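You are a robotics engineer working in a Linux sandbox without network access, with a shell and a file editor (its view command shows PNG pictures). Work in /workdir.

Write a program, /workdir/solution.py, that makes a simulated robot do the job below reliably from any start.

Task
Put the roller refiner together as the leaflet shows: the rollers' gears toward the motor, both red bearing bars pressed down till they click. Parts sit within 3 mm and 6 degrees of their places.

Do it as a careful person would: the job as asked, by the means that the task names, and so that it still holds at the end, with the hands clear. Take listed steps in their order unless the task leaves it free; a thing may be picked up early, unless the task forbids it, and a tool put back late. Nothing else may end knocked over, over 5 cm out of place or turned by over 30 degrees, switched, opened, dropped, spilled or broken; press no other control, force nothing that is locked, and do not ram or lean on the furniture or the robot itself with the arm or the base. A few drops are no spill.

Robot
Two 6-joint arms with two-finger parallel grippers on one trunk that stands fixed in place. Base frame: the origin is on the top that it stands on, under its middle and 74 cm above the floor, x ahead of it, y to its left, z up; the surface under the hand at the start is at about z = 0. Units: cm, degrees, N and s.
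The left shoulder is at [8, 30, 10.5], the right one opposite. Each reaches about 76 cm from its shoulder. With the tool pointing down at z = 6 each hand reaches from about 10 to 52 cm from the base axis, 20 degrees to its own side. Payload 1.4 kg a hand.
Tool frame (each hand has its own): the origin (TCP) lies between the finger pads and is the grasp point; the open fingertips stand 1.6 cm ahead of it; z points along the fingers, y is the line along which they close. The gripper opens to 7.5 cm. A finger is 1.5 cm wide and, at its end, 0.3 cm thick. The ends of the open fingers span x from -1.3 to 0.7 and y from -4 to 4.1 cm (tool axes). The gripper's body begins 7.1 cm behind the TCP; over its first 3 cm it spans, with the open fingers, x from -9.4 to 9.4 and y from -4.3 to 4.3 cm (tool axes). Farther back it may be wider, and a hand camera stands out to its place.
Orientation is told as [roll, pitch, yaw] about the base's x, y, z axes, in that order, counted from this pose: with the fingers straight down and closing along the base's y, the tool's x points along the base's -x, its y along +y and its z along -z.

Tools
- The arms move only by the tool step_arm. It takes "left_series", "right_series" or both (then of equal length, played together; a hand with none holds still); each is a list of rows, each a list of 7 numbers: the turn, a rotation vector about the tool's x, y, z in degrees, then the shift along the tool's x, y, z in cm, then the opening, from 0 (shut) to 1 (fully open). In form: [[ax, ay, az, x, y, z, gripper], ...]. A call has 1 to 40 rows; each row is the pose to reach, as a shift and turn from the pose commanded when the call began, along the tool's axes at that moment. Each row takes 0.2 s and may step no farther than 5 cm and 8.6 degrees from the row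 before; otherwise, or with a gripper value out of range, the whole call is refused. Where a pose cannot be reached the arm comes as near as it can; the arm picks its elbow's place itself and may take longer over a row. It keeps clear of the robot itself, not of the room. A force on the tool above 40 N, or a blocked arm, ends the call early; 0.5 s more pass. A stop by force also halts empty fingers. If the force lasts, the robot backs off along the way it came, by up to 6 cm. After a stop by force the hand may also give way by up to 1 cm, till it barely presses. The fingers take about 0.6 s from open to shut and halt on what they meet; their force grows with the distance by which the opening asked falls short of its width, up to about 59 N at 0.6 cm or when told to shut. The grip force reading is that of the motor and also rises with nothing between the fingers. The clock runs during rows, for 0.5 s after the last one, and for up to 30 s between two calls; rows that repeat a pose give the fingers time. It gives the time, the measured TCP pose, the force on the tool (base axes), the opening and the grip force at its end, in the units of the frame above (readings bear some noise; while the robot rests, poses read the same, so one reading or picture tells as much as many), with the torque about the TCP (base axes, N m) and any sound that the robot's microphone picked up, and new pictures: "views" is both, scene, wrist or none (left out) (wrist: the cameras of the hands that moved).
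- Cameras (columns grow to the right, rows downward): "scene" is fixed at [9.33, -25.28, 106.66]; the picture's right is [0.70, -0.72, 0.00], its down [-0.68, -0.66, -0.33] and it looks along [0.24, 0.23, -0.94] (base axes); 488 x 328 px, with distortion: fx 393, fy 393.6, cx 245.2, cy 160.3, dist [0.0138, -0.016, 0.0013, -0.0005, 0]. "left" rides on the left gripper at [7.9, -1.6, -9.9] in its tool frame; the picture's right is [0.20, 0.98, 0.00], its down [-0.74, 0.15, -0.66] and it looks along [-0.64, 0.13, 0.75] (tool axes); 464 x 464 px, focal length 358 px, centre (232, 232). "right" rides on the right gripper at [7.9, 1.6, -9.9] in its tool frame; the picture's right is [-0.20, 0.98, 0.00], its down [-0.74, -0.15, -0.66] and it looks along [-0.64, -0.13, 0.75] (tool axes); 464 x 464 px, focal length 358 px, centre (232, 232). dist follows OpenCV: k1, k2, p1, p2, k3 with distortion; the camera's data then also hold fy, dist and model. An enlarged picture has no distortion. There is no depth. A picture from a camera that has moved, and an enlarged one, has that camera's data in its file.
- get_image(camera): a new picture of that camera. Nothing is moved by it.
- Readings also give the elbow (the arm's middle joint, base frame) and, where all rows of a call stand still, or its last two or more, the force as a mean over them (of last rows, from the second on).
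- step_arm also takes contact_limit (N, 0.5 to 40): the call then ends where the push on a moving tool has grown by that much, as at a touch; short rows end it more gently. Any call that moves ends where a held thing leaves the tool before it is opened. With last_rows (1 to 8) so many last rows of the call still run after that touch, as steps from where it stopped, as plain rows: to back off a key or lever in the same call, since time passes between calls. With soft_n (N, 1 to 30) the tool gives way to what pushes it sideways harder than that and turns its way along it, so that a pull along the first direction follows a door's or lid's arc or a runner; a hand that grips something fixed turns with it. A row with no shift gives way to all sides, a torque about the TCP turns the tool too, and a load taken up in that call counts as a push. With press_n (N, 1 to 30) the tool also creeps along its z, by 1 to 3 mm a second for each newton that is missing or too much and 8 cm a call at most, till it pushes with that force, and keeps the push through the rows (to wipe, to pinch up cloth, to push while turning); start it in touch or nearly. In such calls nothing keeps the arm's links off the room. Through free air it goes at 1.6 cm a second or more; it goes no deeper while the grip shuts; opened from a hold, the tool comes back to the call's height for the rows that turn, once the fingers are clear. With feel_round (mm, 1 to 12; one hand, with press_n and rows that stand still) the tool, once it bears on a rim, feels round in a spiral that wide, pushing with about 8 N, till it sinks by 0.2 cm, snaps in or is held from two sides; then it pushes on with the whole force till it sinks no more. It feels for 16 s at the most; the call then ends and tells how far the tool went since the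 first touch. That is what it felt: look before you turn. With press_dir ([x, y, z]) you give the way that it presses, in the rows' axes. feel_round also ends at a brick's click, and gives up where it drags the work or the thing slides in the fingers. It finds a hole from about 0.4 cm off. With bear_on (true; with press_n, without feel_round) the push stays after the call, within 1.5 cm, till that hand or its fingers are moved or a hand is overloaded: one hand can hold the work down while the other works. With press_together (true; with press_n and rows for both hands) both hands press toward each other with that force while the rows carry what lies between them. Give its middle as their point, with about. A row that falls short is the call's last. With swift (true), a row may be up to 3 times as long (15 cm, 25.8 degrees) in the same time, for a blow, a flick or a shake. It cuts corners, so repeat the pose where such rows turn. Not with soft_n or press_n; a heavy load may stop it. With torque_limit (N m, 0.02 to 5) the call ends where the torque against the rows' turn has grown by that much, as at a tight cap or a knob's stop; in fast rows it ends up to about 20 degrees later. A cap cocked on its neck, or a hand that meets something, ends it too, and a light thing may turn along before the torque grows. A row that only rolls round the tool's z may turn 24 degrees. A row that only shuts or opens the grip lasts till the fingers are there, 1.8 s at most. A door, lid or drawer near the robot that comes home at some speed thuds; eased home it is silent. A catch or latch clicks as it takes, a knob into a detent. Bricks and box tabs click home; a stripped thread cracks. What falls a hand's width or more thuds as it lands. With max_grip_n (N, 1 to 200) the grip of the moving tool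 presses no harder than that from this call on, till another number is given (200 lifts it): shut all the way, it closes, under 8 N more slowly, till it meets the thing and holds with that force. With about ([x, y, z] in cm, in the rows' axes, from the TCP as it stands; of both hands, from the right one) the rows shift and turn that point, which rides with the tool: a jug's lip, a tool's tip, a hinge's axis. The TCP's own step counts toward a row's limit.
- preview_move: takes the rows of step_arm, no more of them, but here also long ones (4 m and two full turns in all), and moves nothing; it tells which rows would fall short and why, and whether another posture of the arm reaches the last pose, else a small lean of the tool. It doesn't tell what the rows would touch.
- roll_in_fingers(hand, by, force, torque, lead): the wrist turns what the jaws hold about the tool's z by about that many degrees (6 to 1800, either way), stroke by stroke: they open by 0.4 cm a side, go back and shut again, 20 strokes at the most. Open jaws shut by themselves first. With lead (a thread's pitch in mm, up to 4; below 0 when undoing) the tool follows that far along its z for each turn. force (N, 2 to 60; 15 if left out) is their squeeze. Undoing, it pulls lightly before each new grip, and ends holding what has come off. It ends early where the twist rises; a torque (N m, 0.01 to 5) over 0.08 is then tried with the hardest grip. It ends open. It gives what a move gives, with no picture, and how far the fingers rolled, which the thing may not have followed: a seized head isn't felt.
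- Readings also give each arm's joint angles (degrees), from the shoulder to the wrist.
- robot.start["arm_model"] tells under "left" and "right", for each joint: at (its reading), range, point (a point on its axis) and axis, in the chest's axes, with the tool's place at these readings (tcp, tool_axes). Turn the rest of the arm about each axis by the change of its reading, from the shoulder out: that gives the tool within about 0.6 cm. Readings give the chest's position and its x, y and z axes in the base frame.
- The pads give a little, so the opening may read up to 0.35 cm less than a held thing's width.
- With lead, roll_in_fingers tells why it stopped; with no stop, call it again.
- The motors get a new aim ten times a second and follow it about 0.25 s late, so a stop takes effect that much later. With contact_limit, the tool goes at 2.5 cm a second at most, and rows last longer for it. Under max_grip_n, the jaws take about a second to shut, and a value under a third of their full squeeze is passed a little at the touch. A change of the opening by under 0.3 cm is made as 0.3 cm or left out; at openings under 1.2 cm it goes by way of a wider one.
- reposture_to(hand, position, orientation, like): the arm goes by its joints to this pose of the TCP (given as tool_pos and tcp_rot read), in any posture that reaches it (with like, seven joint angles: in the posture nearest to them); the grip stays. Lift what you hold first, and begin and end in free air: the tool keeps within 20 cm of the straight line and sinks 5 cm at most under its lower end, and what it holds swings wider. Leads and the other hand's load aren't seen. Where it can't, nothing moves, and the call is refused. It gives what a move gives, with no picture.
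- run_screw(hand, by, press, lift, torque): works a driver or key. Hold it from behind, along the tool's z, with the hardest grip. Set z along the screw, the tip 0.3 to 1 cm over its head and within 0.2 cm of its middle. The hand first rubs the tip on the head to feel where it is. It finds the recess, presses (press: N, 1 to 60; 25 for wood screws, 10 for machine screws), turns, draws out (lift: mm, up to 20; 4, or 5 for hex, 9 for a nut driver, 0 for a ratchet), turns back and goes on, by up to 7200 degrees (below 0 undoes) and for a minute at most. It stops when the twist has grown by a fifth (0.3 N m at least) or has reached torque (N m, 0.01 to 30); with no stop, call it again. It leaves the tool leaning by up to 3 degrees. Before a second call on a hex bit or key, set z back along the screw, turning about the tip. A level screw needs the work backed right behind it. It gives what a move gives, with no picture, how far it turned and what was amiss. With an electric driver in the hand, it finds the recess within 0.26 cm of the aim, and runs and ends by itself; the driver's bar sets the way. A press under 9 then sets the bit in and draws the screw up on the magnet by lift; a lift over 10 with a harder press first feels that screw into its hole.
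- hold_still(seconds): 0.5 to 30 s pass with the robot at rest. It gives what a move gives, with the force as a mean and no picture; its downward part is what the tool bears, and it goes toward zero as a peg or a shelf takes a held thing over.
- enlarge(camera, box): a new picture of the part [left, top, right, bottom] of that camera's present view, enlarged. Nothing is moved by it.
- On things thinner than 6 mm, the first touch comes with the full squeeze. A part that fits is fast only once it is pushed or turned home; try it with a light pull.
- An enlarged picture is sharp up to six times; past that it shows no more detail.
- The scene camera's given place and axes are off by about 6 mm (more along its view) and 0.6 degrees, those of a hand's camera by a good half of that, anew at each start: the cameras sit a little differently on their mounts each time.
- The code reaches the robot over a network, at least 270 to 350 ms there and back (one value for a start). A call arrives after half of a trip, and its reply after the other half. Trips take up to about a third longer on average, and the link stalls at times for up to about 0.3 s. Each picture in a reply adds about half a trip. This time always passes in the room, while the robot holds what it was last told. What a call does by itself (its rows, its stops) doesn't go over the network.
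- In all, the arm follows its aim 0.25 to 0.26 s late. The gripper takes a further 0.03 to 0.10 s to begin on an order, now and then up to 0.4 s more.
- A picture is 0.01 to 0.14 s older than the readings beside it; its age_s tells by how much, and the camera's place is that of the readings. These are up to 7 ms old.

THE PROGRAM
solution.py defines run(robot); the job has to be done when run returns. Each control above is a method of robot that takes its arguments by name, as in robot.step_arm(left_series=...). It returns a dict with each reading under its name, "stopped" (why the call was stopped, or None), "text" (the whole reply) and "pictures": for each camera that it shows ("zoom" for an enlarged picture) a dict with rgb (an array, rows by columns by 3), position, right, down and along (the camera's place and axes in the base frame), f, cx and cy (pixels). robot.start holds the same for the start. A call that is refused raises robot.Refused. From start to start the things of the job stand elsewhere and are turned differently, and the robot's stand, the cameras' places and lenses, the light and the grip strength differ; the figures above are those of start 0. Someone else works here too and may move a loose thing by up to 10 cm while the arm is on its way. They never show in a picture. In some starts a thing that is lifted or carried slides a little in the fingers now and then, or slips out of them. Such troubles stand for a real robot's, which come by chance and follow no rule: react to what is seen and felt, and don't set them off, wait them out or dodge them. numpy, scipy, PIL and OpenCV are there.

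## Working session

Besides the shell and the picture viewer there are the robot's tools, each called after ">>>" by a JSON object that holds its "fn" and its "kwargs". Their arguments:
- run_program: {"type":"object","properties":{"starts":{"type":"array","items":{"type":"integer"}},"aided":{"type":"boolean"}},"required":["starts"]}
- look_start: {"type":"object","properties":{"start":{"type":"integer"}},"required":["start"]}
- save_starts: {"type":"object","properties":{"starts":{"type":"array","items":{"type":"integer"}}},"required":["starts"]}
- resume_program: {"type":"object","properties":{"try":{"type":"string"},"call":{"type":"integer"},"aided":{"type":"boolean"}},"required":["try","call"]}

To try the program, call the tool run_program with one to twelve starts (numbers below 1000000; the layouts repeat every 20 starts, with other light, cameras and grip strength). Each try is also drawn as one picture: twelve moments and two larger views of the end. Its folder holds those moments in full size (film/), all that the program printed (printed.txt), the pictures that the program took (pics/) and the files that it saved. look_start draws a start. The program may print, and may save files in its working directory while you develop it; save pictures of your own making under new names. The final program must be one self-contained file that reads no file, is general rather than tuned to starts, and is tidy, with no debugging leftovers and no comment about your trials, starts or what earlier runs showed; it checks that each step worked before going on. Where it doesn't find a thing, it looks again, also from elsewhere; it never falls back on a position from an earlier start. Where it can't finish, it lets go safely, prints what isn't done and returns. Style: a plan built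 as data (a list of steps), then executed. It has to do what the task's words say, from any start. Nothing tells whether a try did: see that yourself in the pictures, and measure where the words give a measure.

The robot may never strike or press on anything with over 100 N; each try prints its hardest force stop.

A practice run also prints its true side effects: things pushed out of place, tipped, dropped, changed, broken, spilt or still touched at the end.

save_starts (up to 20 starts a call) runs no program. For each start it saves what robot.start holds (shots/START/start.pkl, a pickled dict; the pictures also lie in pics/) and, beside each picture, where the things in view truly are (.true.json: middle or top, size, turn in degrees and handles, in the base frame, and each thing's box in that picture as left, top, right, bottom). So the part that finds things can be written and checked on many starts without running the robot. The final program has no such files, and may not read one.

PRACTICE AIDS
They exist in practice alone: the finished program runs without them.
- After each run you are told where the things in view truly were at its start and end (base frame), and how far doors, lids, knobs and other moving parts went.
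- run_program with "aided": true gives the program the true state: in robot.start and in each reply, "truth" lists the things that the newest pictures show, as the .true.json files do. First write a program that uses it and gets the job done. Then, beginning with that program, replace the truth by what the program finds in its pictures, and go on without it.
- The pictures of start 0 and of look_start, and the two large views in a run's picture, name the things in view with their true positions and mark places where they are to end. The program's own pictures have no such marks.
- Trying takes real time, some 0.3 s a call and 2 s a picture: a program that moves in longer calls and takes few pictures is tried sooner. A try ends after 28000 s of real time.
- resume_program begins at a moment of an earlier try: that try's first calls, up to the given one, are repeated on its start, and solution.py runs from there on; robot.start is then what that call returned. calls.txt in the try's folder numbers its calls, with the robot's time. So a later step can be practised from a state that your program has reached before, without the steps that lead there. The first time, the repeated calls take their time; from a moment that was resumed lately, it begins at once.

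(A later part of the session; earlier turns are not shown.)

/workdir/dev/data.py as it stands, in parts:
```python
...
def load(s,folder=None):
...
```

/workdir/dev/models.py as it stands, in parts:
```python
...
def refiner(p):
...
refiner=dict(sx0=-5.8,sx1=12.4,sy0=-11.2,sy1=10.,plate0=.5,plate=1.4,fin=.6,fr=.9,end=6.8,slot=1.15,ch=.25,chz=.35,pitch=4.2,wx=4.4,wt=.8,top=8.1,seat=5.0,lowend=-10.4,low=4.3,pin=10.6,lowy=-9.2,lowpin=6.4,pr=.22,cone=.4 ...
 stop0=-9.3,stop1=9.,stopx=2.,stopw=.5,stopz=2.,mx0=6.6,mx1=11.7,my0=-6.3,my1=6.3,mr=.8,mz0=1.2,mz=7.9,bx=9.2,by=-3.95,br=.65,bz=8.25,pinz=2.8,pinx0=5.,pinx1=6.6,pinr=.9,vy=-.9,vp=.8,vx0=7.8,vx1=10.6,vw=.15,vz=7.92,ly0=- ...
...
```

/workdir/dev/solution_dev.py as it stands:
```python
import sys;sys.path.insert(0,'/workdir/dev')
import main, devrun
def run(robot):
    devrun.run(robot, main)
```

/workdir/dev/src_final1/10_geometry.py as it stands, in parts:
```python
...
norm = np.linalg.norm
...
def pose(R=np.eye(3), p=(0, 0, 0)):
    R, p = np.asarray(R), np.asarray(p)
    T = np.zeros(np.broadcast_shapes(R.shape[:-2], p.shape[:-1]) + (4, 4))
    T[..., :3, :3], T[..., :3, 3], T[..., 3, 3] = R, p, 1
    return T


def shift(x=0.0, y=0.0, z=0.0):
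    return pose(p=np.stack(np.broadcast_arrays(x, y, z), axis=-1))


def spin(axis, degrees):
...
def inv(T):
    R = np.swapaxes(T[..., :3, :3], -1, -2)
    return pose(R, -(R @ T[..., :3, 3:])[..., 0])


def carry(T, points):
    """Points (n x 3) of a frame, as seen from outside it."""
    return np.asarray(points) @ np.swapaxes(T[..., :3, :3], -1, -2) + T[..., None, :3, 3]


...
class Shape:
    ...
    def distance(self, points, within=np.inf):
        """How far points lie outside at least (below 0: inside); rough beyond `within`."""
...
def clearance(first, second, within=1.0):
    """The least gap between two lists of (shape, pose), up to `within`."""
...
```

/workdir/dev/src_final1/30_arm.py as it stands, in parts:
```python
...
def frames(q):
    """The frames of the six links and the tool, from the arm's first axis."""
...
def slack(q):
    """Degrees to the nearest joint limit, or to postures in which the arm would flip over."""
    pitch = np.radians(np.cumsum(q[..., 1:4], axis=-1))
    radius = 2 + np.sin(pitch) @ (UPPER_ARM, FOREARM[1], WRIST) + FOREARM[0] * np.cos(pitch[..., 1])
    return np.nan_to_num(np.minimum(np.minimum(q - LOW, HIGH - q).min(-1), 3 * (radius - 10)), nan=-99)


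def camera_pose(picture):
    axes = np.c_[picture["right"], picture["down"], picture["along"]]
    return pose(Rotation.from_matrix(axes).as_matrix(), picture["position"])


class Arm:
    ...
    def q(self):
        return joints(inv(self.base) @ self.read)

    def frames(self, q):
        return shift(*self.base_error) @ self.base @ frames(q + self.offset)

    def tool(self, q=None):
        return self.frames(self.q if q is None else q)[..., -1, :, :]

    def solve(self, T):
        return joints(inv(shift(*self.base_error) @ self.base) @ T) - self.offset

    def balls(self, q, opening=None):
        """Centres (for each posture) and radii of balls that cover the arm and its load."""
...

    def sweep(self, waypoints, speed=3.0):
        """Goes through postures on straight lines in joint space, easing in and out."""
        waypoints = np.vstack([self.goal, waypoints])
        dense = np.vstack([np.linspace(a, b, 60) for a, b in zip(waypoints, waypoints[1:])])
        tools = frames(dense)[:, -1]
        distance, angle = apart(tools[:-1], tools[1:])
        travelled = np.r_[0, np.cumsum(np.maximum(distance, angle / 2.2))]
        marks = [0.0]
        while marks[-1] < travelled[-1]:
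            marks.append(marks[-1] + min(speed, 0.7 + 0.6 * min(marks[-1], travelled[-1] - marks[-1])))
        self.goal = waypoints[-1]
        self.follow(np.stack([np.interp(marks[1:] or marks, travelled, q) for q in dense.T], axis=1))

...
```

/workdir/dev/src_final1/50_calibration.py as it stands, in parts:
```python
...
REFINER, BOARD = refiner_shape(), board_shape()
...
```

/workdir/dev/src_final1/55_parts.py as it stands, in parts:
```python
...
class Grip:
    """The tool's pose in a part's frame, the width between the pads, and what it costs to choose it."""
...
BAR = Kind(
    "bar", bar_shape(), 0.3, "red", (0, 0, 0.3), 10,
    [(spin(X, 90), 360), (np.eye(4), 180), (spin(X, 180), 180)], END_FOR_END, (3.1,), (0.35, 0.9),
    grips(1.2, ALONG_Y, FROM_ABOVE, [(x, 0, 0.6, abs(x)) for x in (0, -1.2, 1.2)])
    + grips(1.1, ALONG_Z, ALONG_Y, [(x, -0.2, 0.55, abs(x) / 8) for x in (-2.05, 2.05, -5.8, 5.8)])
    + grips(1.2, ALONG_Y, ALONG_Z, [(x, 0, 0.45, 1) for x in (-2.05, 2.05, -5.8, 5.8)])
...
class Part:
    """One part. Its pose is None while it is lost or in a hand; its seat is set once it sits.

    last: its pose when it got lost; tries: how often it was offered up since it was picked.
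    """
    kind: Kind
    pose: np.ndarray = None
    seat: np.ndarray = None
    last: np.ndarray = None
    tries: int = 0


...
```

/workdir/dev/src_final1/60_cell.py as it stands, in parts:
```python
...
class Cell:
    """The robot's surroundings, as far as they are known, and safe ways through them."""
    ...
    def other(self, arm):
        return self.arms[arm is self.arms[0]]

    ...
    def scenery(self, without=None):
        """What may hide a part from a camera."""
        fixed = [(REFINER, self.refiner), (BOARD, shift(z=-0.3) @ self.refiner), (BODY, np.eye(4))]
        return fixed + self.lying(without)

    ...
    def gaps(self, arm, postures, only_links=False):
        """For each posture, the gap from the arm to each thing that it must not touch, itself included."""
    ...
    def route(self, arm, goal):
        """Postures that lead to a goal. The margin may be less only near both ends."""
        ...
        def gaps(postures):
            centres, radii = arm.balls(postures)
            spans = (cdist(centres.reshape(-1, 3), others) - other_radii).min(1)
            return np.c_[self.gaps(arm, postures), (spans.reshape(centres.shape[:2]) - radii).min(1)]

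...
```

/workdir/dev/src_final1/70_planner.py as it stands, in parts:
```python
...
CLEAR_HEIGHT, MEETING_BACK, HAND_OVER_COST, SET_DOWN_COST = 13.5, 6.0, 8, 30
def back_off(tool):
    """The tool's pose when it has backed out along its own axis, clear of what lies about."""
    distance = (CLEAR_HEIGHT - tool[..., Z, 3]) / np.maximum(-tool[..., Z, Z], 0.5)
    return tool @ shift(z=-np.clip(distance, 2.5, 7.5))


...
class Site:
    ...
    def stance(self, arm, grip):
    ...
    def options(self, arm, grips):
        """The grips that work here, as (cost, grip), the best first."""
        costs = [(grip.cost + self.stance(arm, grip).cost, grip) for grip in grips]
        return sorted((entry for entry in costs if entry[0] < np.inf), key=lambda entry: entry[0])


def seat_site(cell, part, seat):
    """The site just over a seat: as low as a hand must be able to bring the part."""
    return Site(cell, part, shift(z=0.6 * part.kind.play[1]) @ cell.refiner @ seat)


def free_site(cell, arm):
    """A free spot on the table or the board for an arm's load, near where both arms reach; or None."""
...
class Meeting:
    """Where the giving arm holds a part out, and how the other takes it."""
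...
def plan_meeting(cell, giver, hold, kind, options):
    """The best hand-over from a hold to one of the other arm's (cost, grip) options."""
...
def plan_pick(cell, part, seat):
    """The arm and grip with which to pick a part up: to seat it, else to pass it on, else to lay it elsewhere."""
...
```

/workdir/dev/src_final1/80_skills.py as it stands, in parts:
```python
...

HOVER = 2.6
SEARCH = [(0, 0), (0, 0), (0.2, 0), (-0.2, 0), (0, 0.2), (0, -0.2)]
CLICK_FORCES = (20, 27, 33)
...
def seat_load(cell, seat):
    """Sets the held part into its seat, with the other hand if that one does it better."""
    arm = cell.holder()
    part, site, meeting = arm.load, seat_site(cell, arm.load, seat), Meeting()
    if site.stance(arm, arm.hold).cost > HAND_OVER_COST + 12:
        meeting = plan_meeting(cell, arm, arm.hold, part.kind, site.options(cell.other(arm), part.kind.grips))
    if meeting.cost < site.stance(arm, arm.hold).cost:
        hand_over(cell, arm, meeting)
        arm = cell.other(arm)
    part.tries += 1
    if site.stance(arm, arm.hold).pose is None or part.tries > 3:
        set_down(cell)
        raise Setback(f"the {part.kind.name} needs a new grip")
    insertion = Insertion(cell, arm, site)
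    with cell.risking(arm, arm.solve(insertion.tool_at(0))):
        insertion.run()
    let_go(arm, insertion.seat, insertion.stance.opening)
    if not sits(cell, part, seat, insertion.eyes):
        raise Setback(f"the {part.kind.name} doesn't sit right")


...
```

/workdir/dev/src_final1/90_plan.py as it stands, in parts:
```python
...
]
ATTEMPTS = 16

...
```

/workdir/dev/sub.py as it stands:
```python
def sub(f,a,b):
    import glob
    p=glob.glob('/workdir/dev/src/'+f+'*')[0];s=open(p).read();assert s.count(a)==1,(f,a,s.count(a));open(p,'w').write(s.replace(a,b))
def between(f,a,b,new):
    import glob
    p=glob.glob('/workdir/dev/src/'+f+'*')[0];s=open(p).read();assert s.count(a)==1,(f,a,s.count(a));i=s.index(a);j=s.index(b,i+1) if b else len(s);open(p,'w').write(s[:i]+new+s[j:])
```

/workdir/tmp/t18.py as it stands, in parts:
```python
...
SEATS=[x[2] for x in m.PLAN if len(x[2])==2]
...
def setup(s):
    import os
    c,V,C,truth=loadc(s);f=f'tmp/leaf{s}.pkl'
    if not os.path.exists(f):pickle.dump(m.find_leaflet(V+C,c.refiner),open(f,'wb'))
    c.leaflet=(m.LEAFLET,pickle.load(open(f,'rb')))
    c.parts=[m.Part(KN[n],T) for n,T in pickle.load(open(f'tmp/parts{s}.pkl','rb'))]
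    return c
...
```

```bash
cd /workdir && cat > tmp/t70.py <<'E'
from t18 import *
import json
def state():
    c=setup(15)
    for kd,st in SEATS[:5]:
        ps=[p for p in c.parts if p.kind is kd and p.seat is None];p=min(ps,key=lambda p:-p.pose[0,3]);p.seat=st;p.pose=c.refiner@st
    part=[p for p in c.parts if p.kind is m.BAR and p.seat is None][0];part.pose=None
    L,R=c.arms
    j=json.load(open('runs/030_start315/pics/467_right.json'))
    R.read=m.camera_pose(j)@m.inv(R.told_mount);L.read=L.base@m.frames(m.PARKED)[-1]
    gs=[g for g in m.BAR.grips if g.cost==4]
    # grip whose bar lies flat and to the right
    best=None
    for g in gs+[g for g in m.BAR.more_grips if g.cost>=4.5]:
        T=R.tool()@m.inv(g.tool);cam=m.carry(m.inv(R.tool()@R.mount)@T,[m.BAR.shape.middle])[0]
        sc=abs(T[2,2])+(cam[0]<0)
        if best is None or sc<best[0]:best=sc,g,T
    R.load,R.hold,R.opening=part,best[1],1.0
    return c,R,part,best
if __name__=='__main__':
    c,R,part,best=state();print('q',R.q,'slack',m.slack(R.q),'tool',R.tool()[:3,3],'bar',best[2][:3,3],best[0])
    print('gaps',c.gaps(R,R.q[None]))
    site=m.seat_site(c,part,SEATS[5][1]);print('direct',site.stance(R,R.hold).cost)
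    for k in range(3):
        me=m.plan_meeting(c,R,R.hold,m.BAR,site.options(c.arms[0],m.BAR.grips));print('meet',me.cost,me.posture,R.tool(me.posture)[:3,3],c.gaps(R,me.posture[None]))
        t=time.time()
        try:print(c.route(R,me.posture))
        except m.NoWay as e:print(e)
        print(time.time()-t);c.shunned.append((R,me.posture,8))
    fs=m.free_site(c,R);st=fs.stance(R,R.hold);g=R.solve(shift(z=fs.lift)@st.pose@R.hold.tool);print('free',g);t=time.time()
    try:print(c.route(R,g))
    except m.NoWay as e:print(e)
    print(time.time()-t)
E
PYTHONPATH=tmp ./py tmp/t70.py
```

```text
Traceback (most recent call last):
  File "/workdir/tmp/t70.py", line 1, in <module>
    from t18 import *
  File "/workdir/tmp/t18.py", line 1, in <module>
    from data import *
  File "/workdir/dev/data.py", line 2, in <module>
    import main as m,numpy as np,cv2,wrap
  File "/workdir/dev/main.py", line 15, in <module>
    import cv2
ModuleNotFoundError: No module named 'cv2'
```

```bash
cd /workdir && ./py tmp/t70.py
```

```text
q [113.47 -25.71 129.56  58.53  14.1   54.69] slack 24.036055751515192 tool [  1.49 -11.77   9.55] bar [ -2.53 -10.49   8.49] 0.004671572486806693
gaps [[ 6.14  0.79 26.05 10.77 11.04 11.04 11.04 20.57  7.09  0.39]]
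direct inf
meet 3.2860687083684743 [  0.2  -21.43 135.46  39.1  -47.77  99.8 ] [ 31.52 -14.35  15.9 ] [[13.85  5.32  5.55  3.17  8.1  12.2   6.48  4.57 11.62  3.64]]
the right arm finds no free way
35.07684826850891
meet 3.333208351216549 [ 41.86  25.68  76.92  59.21 -37.16 103.98] [31.82  9.62 16.82] [[22.38  8.3   4.99  3.1   6.03  6.03  6.03  4.6  14.6   6.33]]
the right arm finds no free way
30.646976947784424
meet 3.8070319471413416 [ 30.22 -20.29 107.34  55.38  -4.92  99.  ] [31.41 -9.56 22.54] [[18.49 13.17  7.44  7.97 10.91 10.91 10.91  9.47 19.47  7.1 ]]
the right arm finds no free way
37.315085887908936
free [ 82.14  36.63  61.63  81.66 -20.93 -99.31]
[[ 102.63  -40.83  123.31   62.41    9.03   50.63]
 [  79.96  -16.24  101.23   86.71   15.45  -46.36]
 [  80.38   24.98   63.98   82.28  -18.71 -101.42]
 [  82.14   36.63   61.63   81.66  -20.93  -99.31]]
0.9921121597290039
```

```bash
cd /workdir && cat > tmp/t71.py <<'E'
# collect tight route queries
from t18 import *
def prepare(s,k):
    c=setup(s)
    for kd,st in SEATS[:k]:
        ps=[p for p in c.parts if p.kind is kd and p.seat is None];p=min(ps,key=lambda p:-p.pose[0,3]);p.seat=st;p.pose=c.refiner@st
    for a in c.arms:a.read=a.base@m.frames(m.PARKED*[a.side,1,1,1,1,1])[-1];a.opening=2.5
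    kind,seat=SEATS[k]
    return c,min([p for p in c.parts if p.kind is kind and p.seat is None],key=lambda p:p.pose[0,3]),seat
def put(a,q):a.read=a.base@m.frames(q)[-1]
def restore(Q):
    c,part,seat=prepare(Q['s'],Q['k']);a=c.arms[Q['arm']];part.pose=Q['T'];put(a,Q['q']);a.opening=Q['opening']
    if Q['hold'] is not None:a.load,a.hold,part.pose=part,m.Grip(Q['hold'],Q['opening']),None
    return c,a
if __name__=='__main__':
  rng=np.random.default_rng(int(sys.argv[1]));out=[]
  for it in range(int(sys.argv[2])):
    s=int(rng.choice([15,15,15,18,18,5,8,14,0,3]));k=5;c,part,seat=prepare(s,k);kind=part.kind;sh=kind.shape;P0=part.pose
    for tries in range(200):
        rest=kind.rests[rng.choice(3,p=[.8,.15,.05])][0]
        d=rng.normal(size=2);d*=rng.uniform(0,10)/m.norm(d)
        T=shift(*(P0[:2,3]+d),-m.carry(rest,sh.corners)[:,Z].min())@spin(Z,rng.uniform(0,360))@rest;sc=c.scenery(part)
        if m.BOARD.distance(m.carry(m.inv(c.refiner)@T,sh.points)).min()<0.2:continue
        if m.clearance([(sh,T)],sc[:1]+sc[2:]+[c.leaflet],3)>=1 and T[0,3]>-2:break
    else:continue
    part.pose=T;t=time.time();pk=m.plan_pick(c,part,seat)
    near=m.clearance([(sh,T)],[(m.BODY,np.eye(4))],20)
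    print(s,T[:3,3].round(1),f'body {near:.1f} cost {pk.cost:.1f} {time.time()-t:.1f}s',flush=True)
    if pk.arm is None:continue
    a,g=pk.arm,pk.grip;st=pk.site.stance(a,g);base=dict(s=s,k=k,T=T,arm=c.arms.index(a))
    out.append(dict(base,tag='in',q=a.q,goal=a.solve(m.back_off(st.pose@g.tool)),opening=st.opening,hold=None))
    q=a.solve(shift(z=pk.site.lift)@st.pose@g.tool);put(a,q);a.load,a.hold,a.opening,part.pose=part,g,g.width,None
    site=m.seat_site(c,part,seat);se=site.stance(a,g);me=m.Meeting()
    if se.cost>20:me=m.plan_meeting(c,a,g,kind,site.options(c.other(a),kind.grips))
    if me.cost<se.cost:tag,goal='meet',me.posture
    elif se.pose is not None:tag,goal='seat',a.solve(shift(z=site.lift)@se.pose@g.tool)
    else:
        fs=m.free_site(c,a)
        if fs is None:print('  no free site');continue
        tag,goal='free',a.solve(shift(z=fs.lift)@fs.stance(a,g).pose@g.tool)
    out.append(dict(base,tag=tag,q=q,goal=goal,opening=g.width,hold=g.tool))
    pickle.dump(out,open(f'tmp/rq{sys.argv[1]}.pkl','wb'))
E
(timeout 560 ./py tmp/t71.py 1 40 > tmp/o1.txt 2>&1 &) ; sleep 2; timeout 555 ./py tmp/t71.py 2 40 > tmp/o2.txt 2>&1; sleep 3; cat tmp/o1.txt tmp/o2.txt | sort -k7 -n | awk '{printf "%s | ", $0} NR%3==0 {print ""}' | sed 's/  */ /g'
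```

```text
0 [10.3 -7.8 0.6] body 4.4 cost 11.3 2.1s | 0 [13. -7.5 0.6] body 5.2 cost 11.1 2.5s | 0 [14.6 -8.6 1.1] body 5.4 cost 14.2 6.2s | 
0 [14.7 -8. 0.6] body 5.1 cost 13.1 3.0s | 15 [-0.8 -9.8 0.6] body 2.2 cost 12.3 1.8s | 18 [12.5 -8.1 0.6] body 5.4 cost 11.6 3.0s | 
18 [12.9 -7. 1.1] body 6.0 cost 13.3 4.1s | 3 [11.3 -7.7 0.6] body 2.3 cost 10.9 2.1s | 3 [12.8 -1.3 0.6] body 5.6 cost 11.2 2.7s | 
5 [12. -7.5 0.6] body 5.5 cost 11.5 2.5s | 5 [13. -9.8 0.6] body 3.9 cost 11.0 2.9s | 5 [13.2 -4.8 0.6] body 4.7 cost 10.9 3.0s | 
5 [13.4 -7.6 0.6] body 5.6 cost 11.5 2.6s | 8 [12.2 -1.7 0.6] body 1.8 cost 11.1 2.1s | 8 [15.2 -7.5 1.8] body 5.1 cost 1.7 0.5s | 
8 [16.8 -5.4 1.1] body 7.0 cost 13.1 3.9s | 8 [18.1 0.9 1.8] body 5.6 cost 1.1 0.4s | 8 [19.5 1.4 1.8] body 10.8 cost 1.1 0.4s | 
18 [ 9.9 -5.5 0.6] body 1.0 cost 13.5 2.1s | 3 [ 10.1 -13.7 0.6] body 1.2 cost 15.5 2.2s | 15 [ 4.2 -12.3 0.6] body 1.3 cost 15.4 1.4s | 
15 [ 4.3 -16.2 0.6] body 1.3 cost 11.0 2.0s | 15 [ 5. -6.2 0.6] body 1.4 cost 15.3 2.5s | 18 [ 9.1 -9.5 0.6] body 1.4 cost 15.1 3.4s | 
3 [ 13.8 -12.4 0.6] body 1.4 cost 11.0 2.1s | 18 [ 12.9 -16.6 0.6] body 1.5 cost 11.7 1.7s | 0 [ 7.7 -11.4 0.6] body 1.6 cost 19.2 10.1s | 
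3 [ 6.1 -6.9 0.6] body 1.6 cost 14.1 5.6s | 18 [ 3.1 -7.3 1.8] body 1.7 cost 38.8 3.0s | 18 [ 4.9 -12.8 0.6] body 1.8 cost 11.4 1.8s | 
5 [ 13. -13. 0.6] body 1.8 cost 11.5 2.1s | 0 [ 13.9 -14.9 0.6] body 1.9 cost 11.5 2.1s | 14 [ 14.9 -45.2 0.6] body 2.0 cost 39.3 2.0s | 
15 [ 1.3 -15. 0.6] body 2.0 cost 11.2 1.7s | 18 [ 2.5 -8.9 0.6] body 2.2 cost 11.0 1.8s | 14 [ 17.2 -37.6 0.6] body 2.5 cost 40.4 2.1s | 
15 [ 6.2 -16.7 1.8] body 2.5 cost inf 5.7s | 3 [ 10.6 -11. 0.6] body 2.7 cost 15.4 3.2s | 18 [ 9.2 -15.6 1.1] body 2.8 cost 12.8 3.0s | 
3 [ 7.3 -9.9 1.8] body 2.8 cost 7.1 1.1s | 5 [ 13. -12.2 1.8] body 2.8 cost 1.1 0.3s | 5 [ 13.6 -11.5 0.6] body 2.8 cost 11.0 2.5s | 
14 [ 15.3 -44.1 1.8] body 2.9 cost 2.0 0.7s | 5 [ 14.4 -18.7 0.6] body 2.9 cost 11.0 2.2s | 18 [ 8.5 -3.1 0.6] body 3.0 cost 11.3 2.0s | 
15 [ 2.7 -13.1 0.6] body 3.1 cost 11.0 2.2s | 15 [ 6.9 -14.7 1.8] body 3.1 cost 1.2 0.9s | 15 [ 6.1 -11.8 0.6] body 3.2 cost 12.0 2.5s | 
14 [ 11.9 -43.6 1.8] body 3.3 cost 0.9 0.9s | 15 [ 1.1 -15.9 1.8] body 3.3 cost 3.0 1.0s | 15 [ -1.6 -17.9 1.8] body 3.4 cost 2.7 0.8s | 
14 [ 17. -43.5 1.8] body 3.6 cost 1.6 0.5s | 18 [ 7.7 -9.7 0.6] body 3.6 cost 11.3 2.2s | 18 [ 3.6 -13. 0.6] body 3.7 cost 11.0 2.3s | 
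15 [ 1.3 -10.1 0.6] body 3.9 cost 11.1 2.8s | 0 [ 12.1 -14.8 0.6] body 4.0 cost 11.0 2.7s | 14 [ 14.6 -45.3 0.6] body 4.0 cost 39.3 1.4s | 
15 [ 1.5 -10.7 1.8] body 4.1 cost 2.8 1.4s | 15 [ 8.7 -8.2 0.6] body 4.1 cost 12.4 3.8s | 18 [ 2.2 -11. 0.6] body 4.1 cost 11.1 2.3s | 
14 [ 16.4 -44.7 0.6] body 4.2 cost 39.3 2.1s | 15 [ 3.4 -13. 0.6] body 4.2 cost 11.0 2.6s | 15 [ 6.5 -12.3 0.6] body 4.3 cost 14.9 4.6s | 
5 [ 14.4 -15.7 1.8] body 4.3 cost 1.2 0.3s | 5 [ 8.3 -10.9 0.6] body 4.4 cost 11.0 2.6s | 14 [ 16. -47.2 0.6] body 4.5 cost 39.3 1.6s | 
15 [ 2.8 -10.8 0.6] body 4.5 cost 11.0 2.6s | 18 [ 0.3 -14. 0.6] body 4.5 cost 11.1 2.1s | 18 [ 7.1 -13.2 0.6] body 4.5 cost 11.1 2.6s | 
15 [ 3.3 -13.2 0.6] body 4.7 cost 11.0 2.5s | 0 [ 11.7 -11.6 1.8] body 4.8 cost 1.3 0.4s | 18 [ 9.1 -10.5 0.6] body 4.9 cost 11.1 2.8s | 
18 [ 11.1 -12.2 0.6] body 4.9 cost 11.0 2.4s | 15 [ 2.9 -12.2 1.1] body 5.0 cost 13.2 2.3s | 15 [ 5.6 -10.3 0.6] body 5.1 cost 11.0 2.4s | 
18 [ 11.4 -13.4 0.6] body 5.1 cost 11.9 3.0s | 18 [ 9.3 -13.2 0.6] body 5.4 cost 11.1 2.6s | 3 [ 7.9 -12.5 0.6] body 5.4 cost 10.9 2.4s | 
14 [ 20. -37. 1.8] body 7.5 cost 0.8 0.6s | 14 [ 17.7 -50.3 0.6] body 7.7 cost 39.3 1.7s | 
```

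```bash
cd /workdir && cat tmp/o1.txt | grep -v Warn; PYTHONPATH=dev python3 - <<'E'
from sub import *
sub('30','''    def sweep(self, waypoints, speed=3.0):
        """Goes through postures on straight lines in joint space, easing in and out."""''','''    def sweep(self, waypoints):
        """Goes through postures on straight lines in joint space, slowing down at each of them."""''')
sub('30','''        marks = [0.0]
        while marks[-1] < travelled[-1]:
            marks.append(marks[-1] + min(speed, 0.7 + 0.6 * min(marks[-1], travelled[-1] - marks[-1])))
''','''        corners, marks = np.r_[travelled[::60], travelled[-1]], [0.0]
        while marks[-1] < travelled[-1]:
            marks.append(marks[-1] + min(3.0, 0.7 + 0.6 * np.abs(corners - marks[-1]).min()))
''')
sub('80','''    if site.stance(arm, arm.hold).cost > HAND_OVER_COST + 12:
''','''    part.tries += 1
    if part.tries <= TRIES_PER_GRIP and site.stance(arm, arm.hold).cost > HAND_OVER_COST + 12:
''')
sub('80','''    part.tries += 1
    if site.stance(arm, arm.hold).pose is None or part.tries > 3:
''','''    if site.stance(arm, arm.hold).pose is None or part.tries > TRIES_PER_GRIP:
''')
sub('80','''HOVER = 2.6
''','''HOVER, TRIES_PER_GRIP = 2.6, 3
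''')
sub('55','''tries: how often it was offered up since it was picked.''','''tries: how often the present grip was tried.''')
sub('90','ATTEMPTS = 16','ATTEMPTS = 24')
E
cat > tmp/t73.py <<'E'
from t71 import *
import textwrap,inspect,old_main
new=m.Cell.route
src=textwrap.dedent(inspect.getsource(old_main.Cell.route));g=dict(vars(m),dijkstra=old_main.dijkstra);exec(src,g);old=g['route']
QS=pickle.load(open('tmp/rq1.pkl','rb'))+pickle.load(open('tmp/rq2.pkl','rb'));out={0:[],1:[]}
for i,Q in enumerate(QS):
    if i==13:continue
    row=[]
    for f in (old,new):
        c,a=restore(Q)
        try:w=np.vstack([a.q,f(c,a,Q['goal'])])
        except m.NoWay:row=None;break
        d=np.vstack([np.linspace(p,q,30) for p,q in zip(w,w[1:])]);P=a.tool(d)[:,:3,3];C,r=a.balls(d);G=c.gaps(a,d)
        row.append([len(w)-1,m.norm(np.diff(P,axis=0),axis=1).sum(),(C[...,0]-r).min(),(C[...,0]+r).max(),(C[...,2]+r).max(),np.abs(C[...,1]).max(),G[:,-1].min(),np.abs(np.diff(w,axis=0)).sum()])
    if row and row[0][0]>1:out[0].append(row[0]);out[1].append(row[1])
print('legs len xmin xmax zmax ymax bodygap jointsum')
for k in(0,1):
    a=np.array(out[k]);print(len(a));print(np.percentile(a,[0,10,50,90,100],axis=0).round(1))
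E
timeout 570 ./py tmp/t73.py; cat tmp/o1.txt | grep -v Warn
```

```text
13 18 meet [ 9.9 -5.5  0.6] [ 3.  46.6 15. ]
14 15 in [  3.3 -13.2   0.6] [ 0.   0.  33.7]
13 18 meet [ 9.9 -5.5  0.6] [ 3.  46.6 15. ]
14 15 in [  3.3 -13.2   0.6] [ 0.   0.  33.7]
15 15 meet [  3.3 -13.2   0.6] [ 0.   0.  27.6]
17 15 meet [  3.4 -13.    0.6] [ 4.  44.7  7.2]
25 15 meet [  2.8 -10.8   0.6] [ 3.  20.3 28.5]
28 18 in [  7.1 -13.2   0.6] [ 0.   0.  35.6]
29 18 meet [  7.1 -13.2   0.6] [ 0.   0.  28.2]
35 15 seat [ -1.6 -17.9   1.8] [ 0.   0.  29.4]
38 15 in [  5.6 -10.3   0.6] [ 5.  57.2 22.2]
39 15 meet [  5.6 -10.3   0.6] [ 0.   0.  21.1]
49 15 seat [  1.5 -10.7   1.8] [ 3.  23.5 16.2]
50 15 in [  4.2 -12.3   0.6] [ 0.  0. 27.]
51 15 meet [  4.2 -12.3   0.6] [ 5.  39.2 16.9]
53 3 meet [ 6.1 -6.9  0.6] [ 4.  36.4 12. ]
68 15 in [  1.3 -15.    0.6] [ 0.   0.  34.6]
69 15 meet [  1.3 -15.    0.6] [ 3.  43.4 15.6]
98 15 in [-0.8 -9.8  0.6] [ 0.   0.  27.4]
99 15 meet [-0.8 -9.8  0.6] [ 0.   0.  32.3]
109 5 meet [  8.3 -10.9   0.6] [ 0.   0.  26.2]
117 15 meet [  4.3 -16.2   0.6] [ 3.  43.2 30.3]
139 15 meet [ 5.  -6.2  0.6] [ 0.   0.  26.4]
142 18 in [  3.6 -13.    0.6] [ 0.   0.  29.7]
143 18 meet [  3.6 -13.    0.6] [ 0.   0.  33.8]
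```

```bash
cd /workdir && sleep 100; tail -2 tmp/o1.txt; sed -i "s/    if i==13:continue/    if RO[i,0]<2 or RO[i,2]>5:continue/; s/^QS=/RO=pickle.load(open('tmp\/rr_old.pkl','rb'));QS=/" tmp/t73.py; timeout 450 ./py tmp/t73.py
```

```text
157 18 meet [  2.2 -11.    0.6] [ 4.  31.9  6.3]
old ok 144 of 158 legs 2.701388888888889 len 41.63795966080281 time 1.6230198989311855 29.512919442994253
legs len xmin xmax zmax ymax bodygap jointsum
100
[[  2.    8.  -13.5  28.1  43.9  27.   -0.  117.1]
 [  2.   22.   -8.6  32.6  45.4  28.8   1.2 168.2]
 [  3.   42.2  -5.4  38.7  49.5  45.8   3.3 235.2]
 [  4.   67.3   1.   42.7  52.8  47.7   3.6 345.7]
 [  5.   96.2   3.7  49.4  53.7  66.2   4.4 435.6]]
100
[[  2.    8.3 -13.5  28.1  43.4  27.   -0.  165.1]
 [  2.   26.5  -8.8  32.6  45.7  29.7   1.2 183. ]
 [  2.   46.5  -5.6  37.5  50.2  46.    3.3 252.8]
 [  4.   70.7   0.7  42.3  52.8  47.7   3.6 382.2]
 [  5.   88.8   3.3  48.1  61.5  66.2   3.8 432.9]]
```

```bash
cd /workdir && ./py -c "import main" && cp dev/solution_dev.py solution.py
```

```text
(no output)
```

>>> {"fn": "run_program", "kwargs": {"starts": [315,335,355,375,395,338,358,378,334,325], "aided": true}}

```text
start 315: the program ran to its end; ended at 1894 s after 826 calls; force stops 0; side effects: none; picture: runs/031_start315/film.png
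truly, at the start (base frame, cm): drip pan middle [20.3, 23.0, 1.7], turned -90.0 degrees; refiner roller middle [32.6, 16.0, 4.0], turned -90.0 degrees; refiner roller middle [32.6, 23.0, 4.0], turned -90.0 degrees; refiner roller middle [32.6, 30.0, 4.0], turned -90.0 degrees; feed hopper middle [28.4, -19.2, 3.0], turned -104.0 degrees; take-off chute middle [33.5, -33.8, 3.6], turned -90.0 degrees; bearing bar middle [24.4, -35.7, 1.5], turned 62.0 degrees; bearing bar middle [4.4, -13.8, 0.6], turned -32.0 degrees; refiner leaflet middle [56.5, -7.3, 13.3], turned -97.0 degrees; roller refiner middle [28.1, -2.1, 6.2], turned -90.0 degrees; roller kit board middle [27.5, -2.5, 2.2], turned -90.0 degrees
truly, at the end (base frame, cm): drip pan middle [25.2, -1.4, 3.1], turned -90.0 degrees; refiner roller middle [25.1, -5.5, 6.5], turned -90.0 degrees; refiner roller middle [25.2, -1.5, 6.5], turned -90.0 degrees; refiner roller middle [25.3, 2.7, 6.5], turned -90.0 degrees; feed hopper middle [25.0, 0.6, 10.8], turned -90.0 degrees; take-off chute middle [25.1, -10.9, 6.2], turned -90.0 degrees; bearing bar middle [29.4, -1.4, 8.6], turned 90.0 degrees; bearing bar middle [20.6, -1.4, 8.6], turned 90.0 degrees
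Step: look over the table
Step: set the pan between the walls
Step: lay a roller into the slots on the chute's side
Step: lay a roller into the middle slots
Step: lay a roller into the last slots
Step: set a bar on the motor's wall
  setback: the bar isn't where it was
Step: press that bar till it clicks
Step: set a bar on the front wall
Step: press that bar till it clicks
Step: set the hopper on the tall pins
Step: set the chute on the low pins
  setback: the chute doesn't go in
  setback: the chute doesn't go in
  setback: the right arm was stopped: out of reach
  setback: the chute needs a new grip
  setback: the chute isn't where it was
  setback: the chute has slid in the fingers
Step: take the hands away
The refiner is put together.
calls 827 pics 243 real 1720 cpu 292

start 335: the program ran to its end; ended at 1328 s after 580 calls; force stops 0; side effects: none; picture: runs/031_start335/film.png
truly, at the start (base frame, cm): drip pan middle [20.3, 23.0, 1.7], turned -90.0 degrees; refiner roller middle [32.6, 16.0, 4.0], turned -90.0 degrees; refiner roller middle [32.6, 23.0, 4.0], turned -90.0 degrees; refiner roller middle [32.6, 30.0, 4.0], turned -90.0 degrees; feed hopper middle [28.4, -19.2, 3.0], turned -104.0 degrees; take-off chute middle [33.5, -33.8, 3.6], turned -90.0 degrees; bearing bar middle [24.4, -35.7, 1.5], turned 62.0 degrees; bearing bar middle [4.4, -13.8, 0.6], turned -32.0 degrees; refiner leaflet middle [56.5, -7.3, 13.3], turned -97.0 degrees; roller refiner middle [28.1, -2.1, 6.2], turned -90.0 degrees; roller kit board middle [27.5, -2.5, 2.2], turned -90.0 degrees
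truly, at the end (base frame, cm): drip pan middle [25.1, -1.4, 3.1], turned -90.0 degrees; refiner roller middle [25.2, 2.6, 6.5], turned -90.0 degrees; refiner roller middle [25.2, -1.4, 6.5], turned -90.0 degrees; refiner roller middle [25.1, -5.6, 6.5], turned -90.0 degrees; feed hopper middle [25.1, 0.6, 10.8], turned -90.0 degrees; take-off chute middle [25.0, -10.9, 6.2], turned -90.0 degrees; bearing bar middle [29.4, -1.5, 8.6], turned 90.0 degrees; bearing bar middle [20.6, -1.5, 8.6], turned 90.0 degrees
Step: look over the table
Step: set the pan between the walls
Step: lay a roller into the slots on the chute's side
Step: lay a roller into the middle slots
Step: lay a roller into the last slots
Step: set a bar on the motor's wall
Step: press that bar till it clicks
Step: set a bar on the front wall
Step: press that bar till it clicks
Step: set the hopper on the tall pins
Step: set the chute on the low pins
Step: take the hands away
The refiner is put together.
calls 581 pics 180 real 1341 cpu 225

start 355: the program ran to its end; ended at 1228 s after 518 calls; force stops 0; side effects: none; picture: runs/031_start355/film.png
truly, at the start (base frame, cm): drip pan middle [20.3, 23.0, 1.7], turned -90.0 degrees; refiner roller middle [32.6, 16.0, 4.0], turned -90.0 degrees; refiner roller middle [32.6, 23.0, 4.0], turned -90.0 degrees; refiner roller middle [32.6, 30.0, 4.0], turned -90.0 degrees; feed hopper middle [28.4, -19.2, 3.0], turned -104.0 degrees; take-off chute middle [33.5, -33.8, 3.6], turned -90.0 degrees; bearing bar middle [24.4, -35.7, 1.5], turned 62.0 degrees; bearing bar middle [4.4, -13.8, 0.6], turned -32.0 degrees; refiner leaflet middle [56.5, -7.3, 13.3], turned -97.0 degrees; roller refiner middle [28.1, -2.1, 6.2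], turned -90.0 degrees; roller kit board middle [27.5, -2.5, 2.2], turned -90.0 degrees
truly, at the end (base frame, cm): drip pan middle [25.0, -1.5, 3.1], turned -89.0 degrees; refiner roller middle [25.1, -5.6, 6.5], turned -90.0 degrees; refiner roller middle [25.3, 2.5, 6.5], turned -90.0 degrees; refiner roller middle [25.2, -1.6, 6.5], turned -90.0 degrees; feed hopper middle [25.0, 0.5, 10.8], turned -90.0 degrees; take-off chute middle [25.1, -11.0, 6.2], turned -90.0 degrees; bearing bar middle [29.4, -1.5, 8.6], turned 90.0 degrees; bearing bar middle [20.6, -1.5, 8.6], turned 90.0 degrees
Step: look over the table
Step: set the pan between the walls
Step: lay a roller into the slots on the chute's side
Step: lay a roller into the middle slots
Step: lay a roller into the last slots
Step: set a bar on the motor's wall
Step: press that bar till it clicks
Step: set a bar on the front wall
Step: press that bar till it clicks
Step: set the hopper on the tall pins
Step: set the chute on the low pins
Step: take the hands away
The refiner is put together.
calls 519 pics 154 real 1211 cpu 195

start 375: the program ran to its end; ended at 1232 s after 515 calls; force stops 0; side effects: none; picture: runs/031_start375/film.png
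truly, at the start (base frame, cm): drip pan middle [20.3, 23.0, 1.7], turned -90.0 degrees; refiner roller middle [32.6, 16.0, 4.0], turned -90.0 degrees; refiner roller middle [32.6, 23.0, 4.0], turned -90.0 degrees; refiner roller middle [32.6, 30.0, 4.0], turned -90.0 degrees; feed hopper middle [28.4, -19.2, 3.0], turned -104.0 degrees; take-off chute middle [33.5, -33.8, 3.6], turned -90.0 degrees; bearing bar middle [24.4, -35.7, 1.5], turned 62.0 degrees; bearing bar middle [4.4, -13.8, 0.6], turned -32.0 degrees; refiner leaflet middle [56.5, -7.3, 13.3], turned -97.0 degrees; roller refiner middle [28.1, -2.1, 6.2], turned -90.0 degrees; roller kit board middle [27.5, -2.5, 2.2], turned -90.0 degrees
truly, at the end (base frame, cm): drip pan middle [25.0, -1.4, 3.1], turned -90.0 degrees; refiner roller middle [25.2, -5.6, 6.5], turned -90.0 degrees; refiner roller middle [25.3, 2.6, 6.5], turned -90.0 degrees; refiner roller middle [25.1, -1.6, 6.5], turned -90.0 degrees; feed hopper middle [25.0, 0.6, 10.8], turned -90.0 degrees; take-off chute middle [25.0, -10.9, 6.2], turned -90.0 degrees; bearing bar middle [29.4, -1.5, 8.6], turned 90.0 degrees; bearing bar middle [20.6, -1.5, 8.6], turned 90.0 degrees
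Step: look over the table
Step: set the pan between the walls
Step: lay a roller into the slots on the chute's side
Step: lay a roller into the middle slots
Step: lay a roller into the last slots
Step: set a bar on the motor's wall
Step: press that bar till it clicks
Step: set a bar on the front wall
Step: press that bar till it clicks
Step: set the hopper on the tall pins
Step: set the chute on the low pins
Step: take the hands away
The refiner is put together.
calls 516 pics 155 real 1207 cpu 195

start 395: the program ran to its end; ended at 1566 s after 640 calls; force stops 0; side effects: none; picture: runs/031_start395/film.png
truly, at the start (base frame, cm): drip pan middle [20.3, 23.0, 1.7], turned -90.0 degrees; refiner roller middle [32.6, 16.0, 4.0], turned -90.0 degrees; refiner roller middle [32.6, 23.0, 4.0], turned -90.0 degrees; refiner roller middle [32.6, 30.0, 4.0], turned -90.0 degrees; feed hopper middle [28.4, -19.2, 3.0], turned -104.0 degrees; take-off chute middle [33.5, -33.8, 3.6], turned -90.0 degrees; bearing bar middle [24.4, -35.7, 1.5], turned 62.0 degrees; bearing bar middle [4.4, -13.8, 0.6], turned -32.0 degrees; refiner leaflet middle [56.5, -7.3, 13.3], turned -97.0 degrees; roller refiner middle [28.1, -2.1, 6.2], turned -90.0 degrees; roller kit board middle [27.5, -2.5, 2.2], turned -90.0 degrees
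truly, at the end (base frame, cm): drip pan middle [25.0, -1.6, 3.1], turned -90.0 degrees; refiner roller middle [25.3, -1.5, 6.5], turned -90.0 degrees; refiner roller middle [25.1, 2.5, 6.5], turned -90.0 degrees; refiner roller middle [25.1, -5.6, 6.5], turned -90.0 degrees; feed hopper middle [28.4, -19.2, 3.0], turned -104.0 degrees; take-off chute middle [33.5, -33.8, 3.6], turned -90.0 degrees; bearing bar middle [29.4, -1.5, 8.6], turned 90.0 degrees; bearing bar middle [-11.5, -14.1, 0.6], turned -40.0 degrees
reach
  setback: the right arm was stopped: out of reach
  setback: it found no way there; nothing moved
  setback: it found no way there; nothing moved
  setback: it found no way there; nothing moved
  setback: the right arm was stopped: out of reach
  setback: the right arm was stopped: stopped in row 11 (right hand): the held thing left the tool; the commanded pose is now the measured one
  setback: the left arm was stopped: out of reach
  setback: the left arm was stopped: out of reach
  setback: the left arm finds no free way
  setback: the left arm finds no free way
  setback: the left arm was stopped: out of reach
  setback: the left arm finds no free way
  setback: the left arm finds no free way
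  setback: the left arm finds no free way
  setback: the left arm was stopped: out of reach
  setback: the left arm finds no free way
  setback: the left arm finds no free way
  setback: the left arm was stopped: out of reach
  setback: the left arm finds no free way
  setback: the left arm finds no free way
  setback: the left arm finds no free way
  setback: the left arm finds no free way
  setback: the left arm was stopped: out of reach
  setback: the left arm finds no free way
  setback: the left arm finds no free way
  setback: the left arm finds no free way
  setback: the left arm finds no free way
  setback: the left arm was stopped: out of reach
  setback: the left arm was stopped: out of reach
  setback: the left arm was stopped: out of reach
  setback: the left arm was stopped: out of reach
  setback: the left arm was stopped: out of reach
  setback: the left arm was stopped: out of reach
  setback: the left arm was stopped: out of reach
  setback: the left arm finds no free way
  setback: the left arm was stopped: out of reach
  setback: the left arm was stopped: out of reach
  setback: the left arm was stopped: out of reach
  setback: the left arm finds no free way
  setback: the left arm was stopped: out of reach
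  setback: the left arm was stopped: out of reach
  setback: the left arm was stopped: out of reach
  setback: the left arm was stopped: out of reach
  setback: the left arm was stopped: out of reach
  setback: the left arm was stopped: out of reach
  setback: the left arm was stopped: out of reach
  setback: the left arm was stopped: out of reach
Not done: set a bar on the front wall; press that bar till it clicks; set the hopper on the tall pins; set the chute on the low pins; take the hands away
calls 641 pics 138 real 1526 cpu 439

start 338: the program ran to its end; ended at 1393 s after 593 calls; force stops 0; side effects: none; picture: runs/031_start338/film.png
truly, at the start (base frame, cm): drip pan middle [22.3, 27.7, 1.7], turned -113.0 degrees; refiner roller middle [37.6, 21.0, 4.0], turned -90.0 degrees; refiner roller middle [37.6, 28.0, 4.0], turned -90.0 degrees; refiner roller middle [37.6, 35.0, 4.0], turned -90.0 degrees; feed hopper middle [40.5, -17.4, 3.0], turned 82.0 degrees; take-off chute middle [40.6, -32.4, 1.8], turned -110.0 degrees; bearing bar middle [27.5, -21.5, 2.4], turned -90.0 degrees; bearing bar middle [7.9, -12.7, 0.6], turned 123.0 degrees; roller refiner middle [33.1, 2.9, 6.2], turned -90.0 degrees; roller kit board middle [32.5, 2.5, 2.2], turned -90.0 degrees; refiner leaflet middle [59.2, -0.5, 13.3], turned -87.0 degrees
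truly, at the end (base frame, cm): drip pan middle [30.0, 3.6, 3.1], turned -89.0 degrees; refiner roller middle [30.2, -0.6, 6.5], turned -90.0 degrees; refiner roller middle [30.3, 3.6, 6.5], turned -90.0 degrees; refiner roller middle [30.1, 7.5, 6.5], turned -90.0 degrees; feed hopper middle [30.0, 5.5, 10.8], turned 90.0 degrees; take-off chute middle [30.1, -5.9, 6.2], turned -90.0 degrees; bearing bar middle [34.4, 3.5, 8.6], turned -90.0 degrees; bearing bar middle [25.6, 3.5, 8.6], turned 90.0 degrees
Step: look over the table
Step: set the pan between the walls
  setback: the pan isn't where it was
Step: lay a roller into the slots on the chute's side
Step: lay a roller into the middle slots
Step: lay a roller into the last slots
Step: set a bar on the motor's wall
Step: press that bar till it clicks
Step: set a bar on the front wall
Step: press that bar till it clicks
Step: set the hopper on the tall pins
Step: set the chute on the low pins
Step: take the hands away
The refiner is put together.
calls 594 pics 167 real 1229 cpu 173

start 358: the program ran to its end; ended at 1200 s after 502 calls; force stops 0; side effects: none; picture: runs/031_start358/film.png
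truly, at the start (base frame, cm): drip pan middle [22.3, 27.7, 1.7], turned -113.0 degrees; refiner roller middle [37.6, 21.0, 4.0], turned -90.0 degrees; refiner roller middle [37.6, 28.0, 4.0], turned -90.0 degrees; refiner roller middle [37.6, 35.0, 4.0], turned -90.0 degrees; feed hopper middle [40.5, -17.4, 3.0], turned 82.0 degrees; take-off chute middle [40.6, -32.4, 1.8], turned -110.0 degrees; bearing bar middle [27.5, -21.5, 2.4], turned -90.0 degrees; bearing bar middle [7.9, -12.7, 0.6], turned 123.0 degrees; roller refiner middle [33.1, 2.9, 6.2], turned -90.0 degrees; roller kit board middle [32.5, 2.5, 2.2], turned -90.0 degrees; refiner leaflet middle [59.2, -0.5, 13.3], turned -87.0 degrees
truly, at the end (base frame, cm): drip pan middle [30.0, 3.4, 3.1], turned -90.0 degrees; refiner roller middle [30.3, 7.5, 6.5], turned -90.0 degrees; refiner roller middle [30.2, 3.4, 6.5], turned -90.0 degrees; refiner roller middle [30.2, -0.7, 6.5], turned -90.0 degrees; feed hopper middle [30.0, 5.5, 10.8], turned 90.0 degrees; take-off chute middle [30.0, -6.0, 6.2], turned -90.0 degrees; bearing bar middle [34.4, 3.5, 8.6], turned -90.0 degrees; bearing bar middle [25.6, 3.5, 8.6], turned 90.0 degrees
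Step: look over the table
Step: set the pan between the walls
Step: lay a roller into the slots on the chute's side
Step: lay a roller into the middle slots
Step: lay a roller into the last slots
Step: set a bar on the motor's wall
Step: press that bar till it clicks
Step: set a bar on the front wall
  setback: the bar isn't where it was
Step: press that bar till it clicks
Step: set the hopper on the tall pins
Step: set the chute on the low pins
Step: take the hands away
The refiner is put together.
calls 503 pics 154 real 1146 cpu 205

start 378: the program ran to its end; ended at 1249 s after 520 calls; force stops 0; side effects: none; picture: runs/031_start378/film.png
truly, at the start (base frame, cm): drip pan middle [22.3, 27.7, 1.7], turned -113.0 degrees; refiner roller middle [37.6, 21.0, 4.0], turned -90.0 degrees; refiner roller middle [37.6, 28.0, 4.0], turned -90.0 degrees; refiner roller middle [37.6, 35.0, 4.0], turned -90.0 degrees; feed hopper middle [40.5, -17.4, 3.0], turned 82.0 degrees; take-off chute middle [40.6, -32.4, 1.8], turned -110.0 degrees; bearing bar middle [27.5, -21.5, 2.4], turned -90.0 degrees; bearing bar middle [7.9, -12.7, 0.6], turned 123.0 degrees; roller refiner middle [33.1, 2.9, 6.2], turned -90.0 degrees; roller kit board middle [32.5, 2.5, 2.2], turned -90.0 degrees; refiner leaflet middle [59.2, -0.5, 13.3], turned -87.0 degrees
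truly, at the end (base frame, cm): drip pan middle [30.0, 3.4, 3.1], turned -90.0 degrees; refiner roller middle [30.1, -0.6, 6.5], turned -90.0 degrees; refiner roller middle [30.3, 3.5, 6.5], turned -90.0 degrees; refiner roller middle [30.2, 7.6, 6.5], turned -90.0 degrees; feed hopper middle [30.0, 5.5, 10.8], turned 90.0 degrees; take-off chute middle [30.1, -5.9, 6.2], turned -90.0 degrees; bearing bar middle [34.4, 3.5, 8.6], turned -90.0 degrees; bearing bar middle [25.6, 3.5, 8.6], turned 90.0 degrees
Step: look over the table
Step: set the pan between the walls
Step: lay a roller into the slots on the chute's side
Step: lay a roller into the middle slots
Step: lay a roller into the last slots
Step: set a bar on the motor's wall
Step: press that bar till it clicks
Step: set a bar on the front wall
Step: press that bar till it clicks
Step: set the hopper on the tall pins
Step: set the chute on the low pins
Step: take the hands away
The refiner is put together.
calls 521 pics 156 real 1161 cpu 180

start 334: the program ran to its end; ended at 1396 s after 593 calls; force stops 0; side effects: none; picture: runs/031_start334/film.png
truly, at the start (base frame, cm): drip pan middle [15.2, -0.7, 0.8], turned -71.0 degrees; refiner roller middle [42.6, -4.0, 4.0], turned -90.0 degrees; refiner roller middle [42.6, 3.0, 4.0], turned -90.0 degrees; refiner roller middle [42.6, 10.0, 4.0], turned -90.0 degrees; feed hopper middle [43.0, -40.0, 3.0], turned -113.0 degrees; take-off chute middle [45.9, -61.0, 1.6], turned -33.0 degrees; bearing bar middle [32.5, -46.5, 2.4], turned -90.0 degrees; bearing bar middle [14.4, -43.9, 0.6], turned 112.0 degrees; roller kit board middle [37.5, -22.5, 2.2], turned -90.0 degrees; roller refiner middle [38.1, -22.1, 6.2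], turned -90.0 degrees
truly, at the end (base frame, cm): drip pan middle [34.9, -21.4, 3.1], turned -90.0 degrees; refiner roller middle [35.1, -17.5, 6.5], turned -90.0 degrees; refiner roller middle [35.2, -25.6, 6.5], turned -90.0 degrees; refiner roller middle [35.1, -21.5, 6.5], turned -90.0 degrees; feed hopper middle [35.0, -19.4, 10.8], turned -90.0 degrees; take-off chute middle [35.1, -31.0, 6.2], turned -90.0 degrees; bearing bar middle [39.4, -21.5, 8.6], turned 90.0 degrees; bearing bar middle [30.6, -21.5, 8.6], turned 90.0 degrees; roller refiner middle [38.1, -22.1, 6.2], turned -90.0 degrees; roller kit board middle [37.5, -22.5, 2.2], turned -90.0 degrees
Step: look over the table
Step: set the pan between the walls
Step: lay a roller into the slots on the chute's side
Step: lay a roller into the middle slots
  setback: the roller doesn't go in
Step: lay a roller into the last slots
Step: set a bar on the motor's wall
Step: press that bar till it clicks
Step: set a bar on the front wall
  setback: the bar needs a new grip
Step: press that bar till it clicks
Step: set the hopper on the tall pins
Step: set the chute on the low pins
Step: take the hands away
The refiner is put together.
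calls 594 pics 182 real 1243 cpu 182

start 325: the program ran to its end; ended at 1978 s after 941 calls; force stops 0; side effects: none; picture: runs/031_start325/film.png
truly, at the start (base frame, cm): drip pan middle [24.5, 26.7, 1.7], turned -118.0 degrees; refiner roller middle [42.6, 21.0, 4.0], turned -90.0 degrees; refiner roller middle [42.6, 28.0, 4.0], turned -90.0 degrees; refiner roller middle [42.6, 35.0, 4.0], turned -90.0 degrees; feed hopper middle [43.5, -16.5, 3.0], turned -90.0 degrees; take-off chute middle [52.2, -34.0, 1.5], turned -137.0 degrees; bearing bar middle [48.9, -22.6, 1.5], turned 5.0 degrees; bearing bar middle [12.5, -12.4, 0.6], turned 136.0 degrees; roller refiner middle [38.1, 2.9, 6.2], turned -90.0 degrees; roller kit board middle [37.5, 2.5, 2.2], turned -90.0 degrees; refiner leaflet middle [66.3, 8.7, 13.3], turned -88.0 degrees
truly, at the end (base frame, cm): drip pan middle [35.2, 3.5, 3.1], turned -89.0 degrees; refiner roller middle [35.2, 3.5, 6.5], turned -90.0 degrees; refiner roller middle [35.1, -0.6, 6.5], turned -90.0 degrees; refiner roller middle [35.2, 7.6, 6.5], turned -90.0 degrees; feed hopper middle [35.0, 5.6, 10.8], turned -90.0 degrees; take-off chute middle [35.0, -5.9, 6.2], turned -90.0 degrees; bearing bar middle [30.6, 3.5, 8.6], turned 90.0 degrees; bearing bar middle [39.4, 3.5, 8.6], turned -90.0 degrees
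Step: look over the table
Step: set the pan between the walls
Step: lay a roller into the slots on the chute's side
Step: lay a roller into the middle slots
Step: lay a roller into the last slots
Step: set a bar on the motor's wall
Step: press that bar till it clicks
Step: set a bar on the front wall
  setback: the fingers didn't close on the bar as they should
  setback: the bar isn't where it was
  setback: the bar isn't where it was
  setback: the bar isn't where it was
  setback: the bar isn't where it was
  setback: the bar needs a new grip
  setback: the bar isn't where it was
  setback: the bar doesn't go in
  setback: the bar doesn't go in
  setback: the bar doesn't go in
  setback: the bar doesn't go in
  setback: the bar needs a new grip
  setback: the bar isn't where it was
Step: press that bar till it clicks
Step: set the hopper on the tall pins
Step: set the chute on the low pins
Step: take the hands away
The refiner is put together.
calls 942 pics 288 real 1740 cpu 262
```

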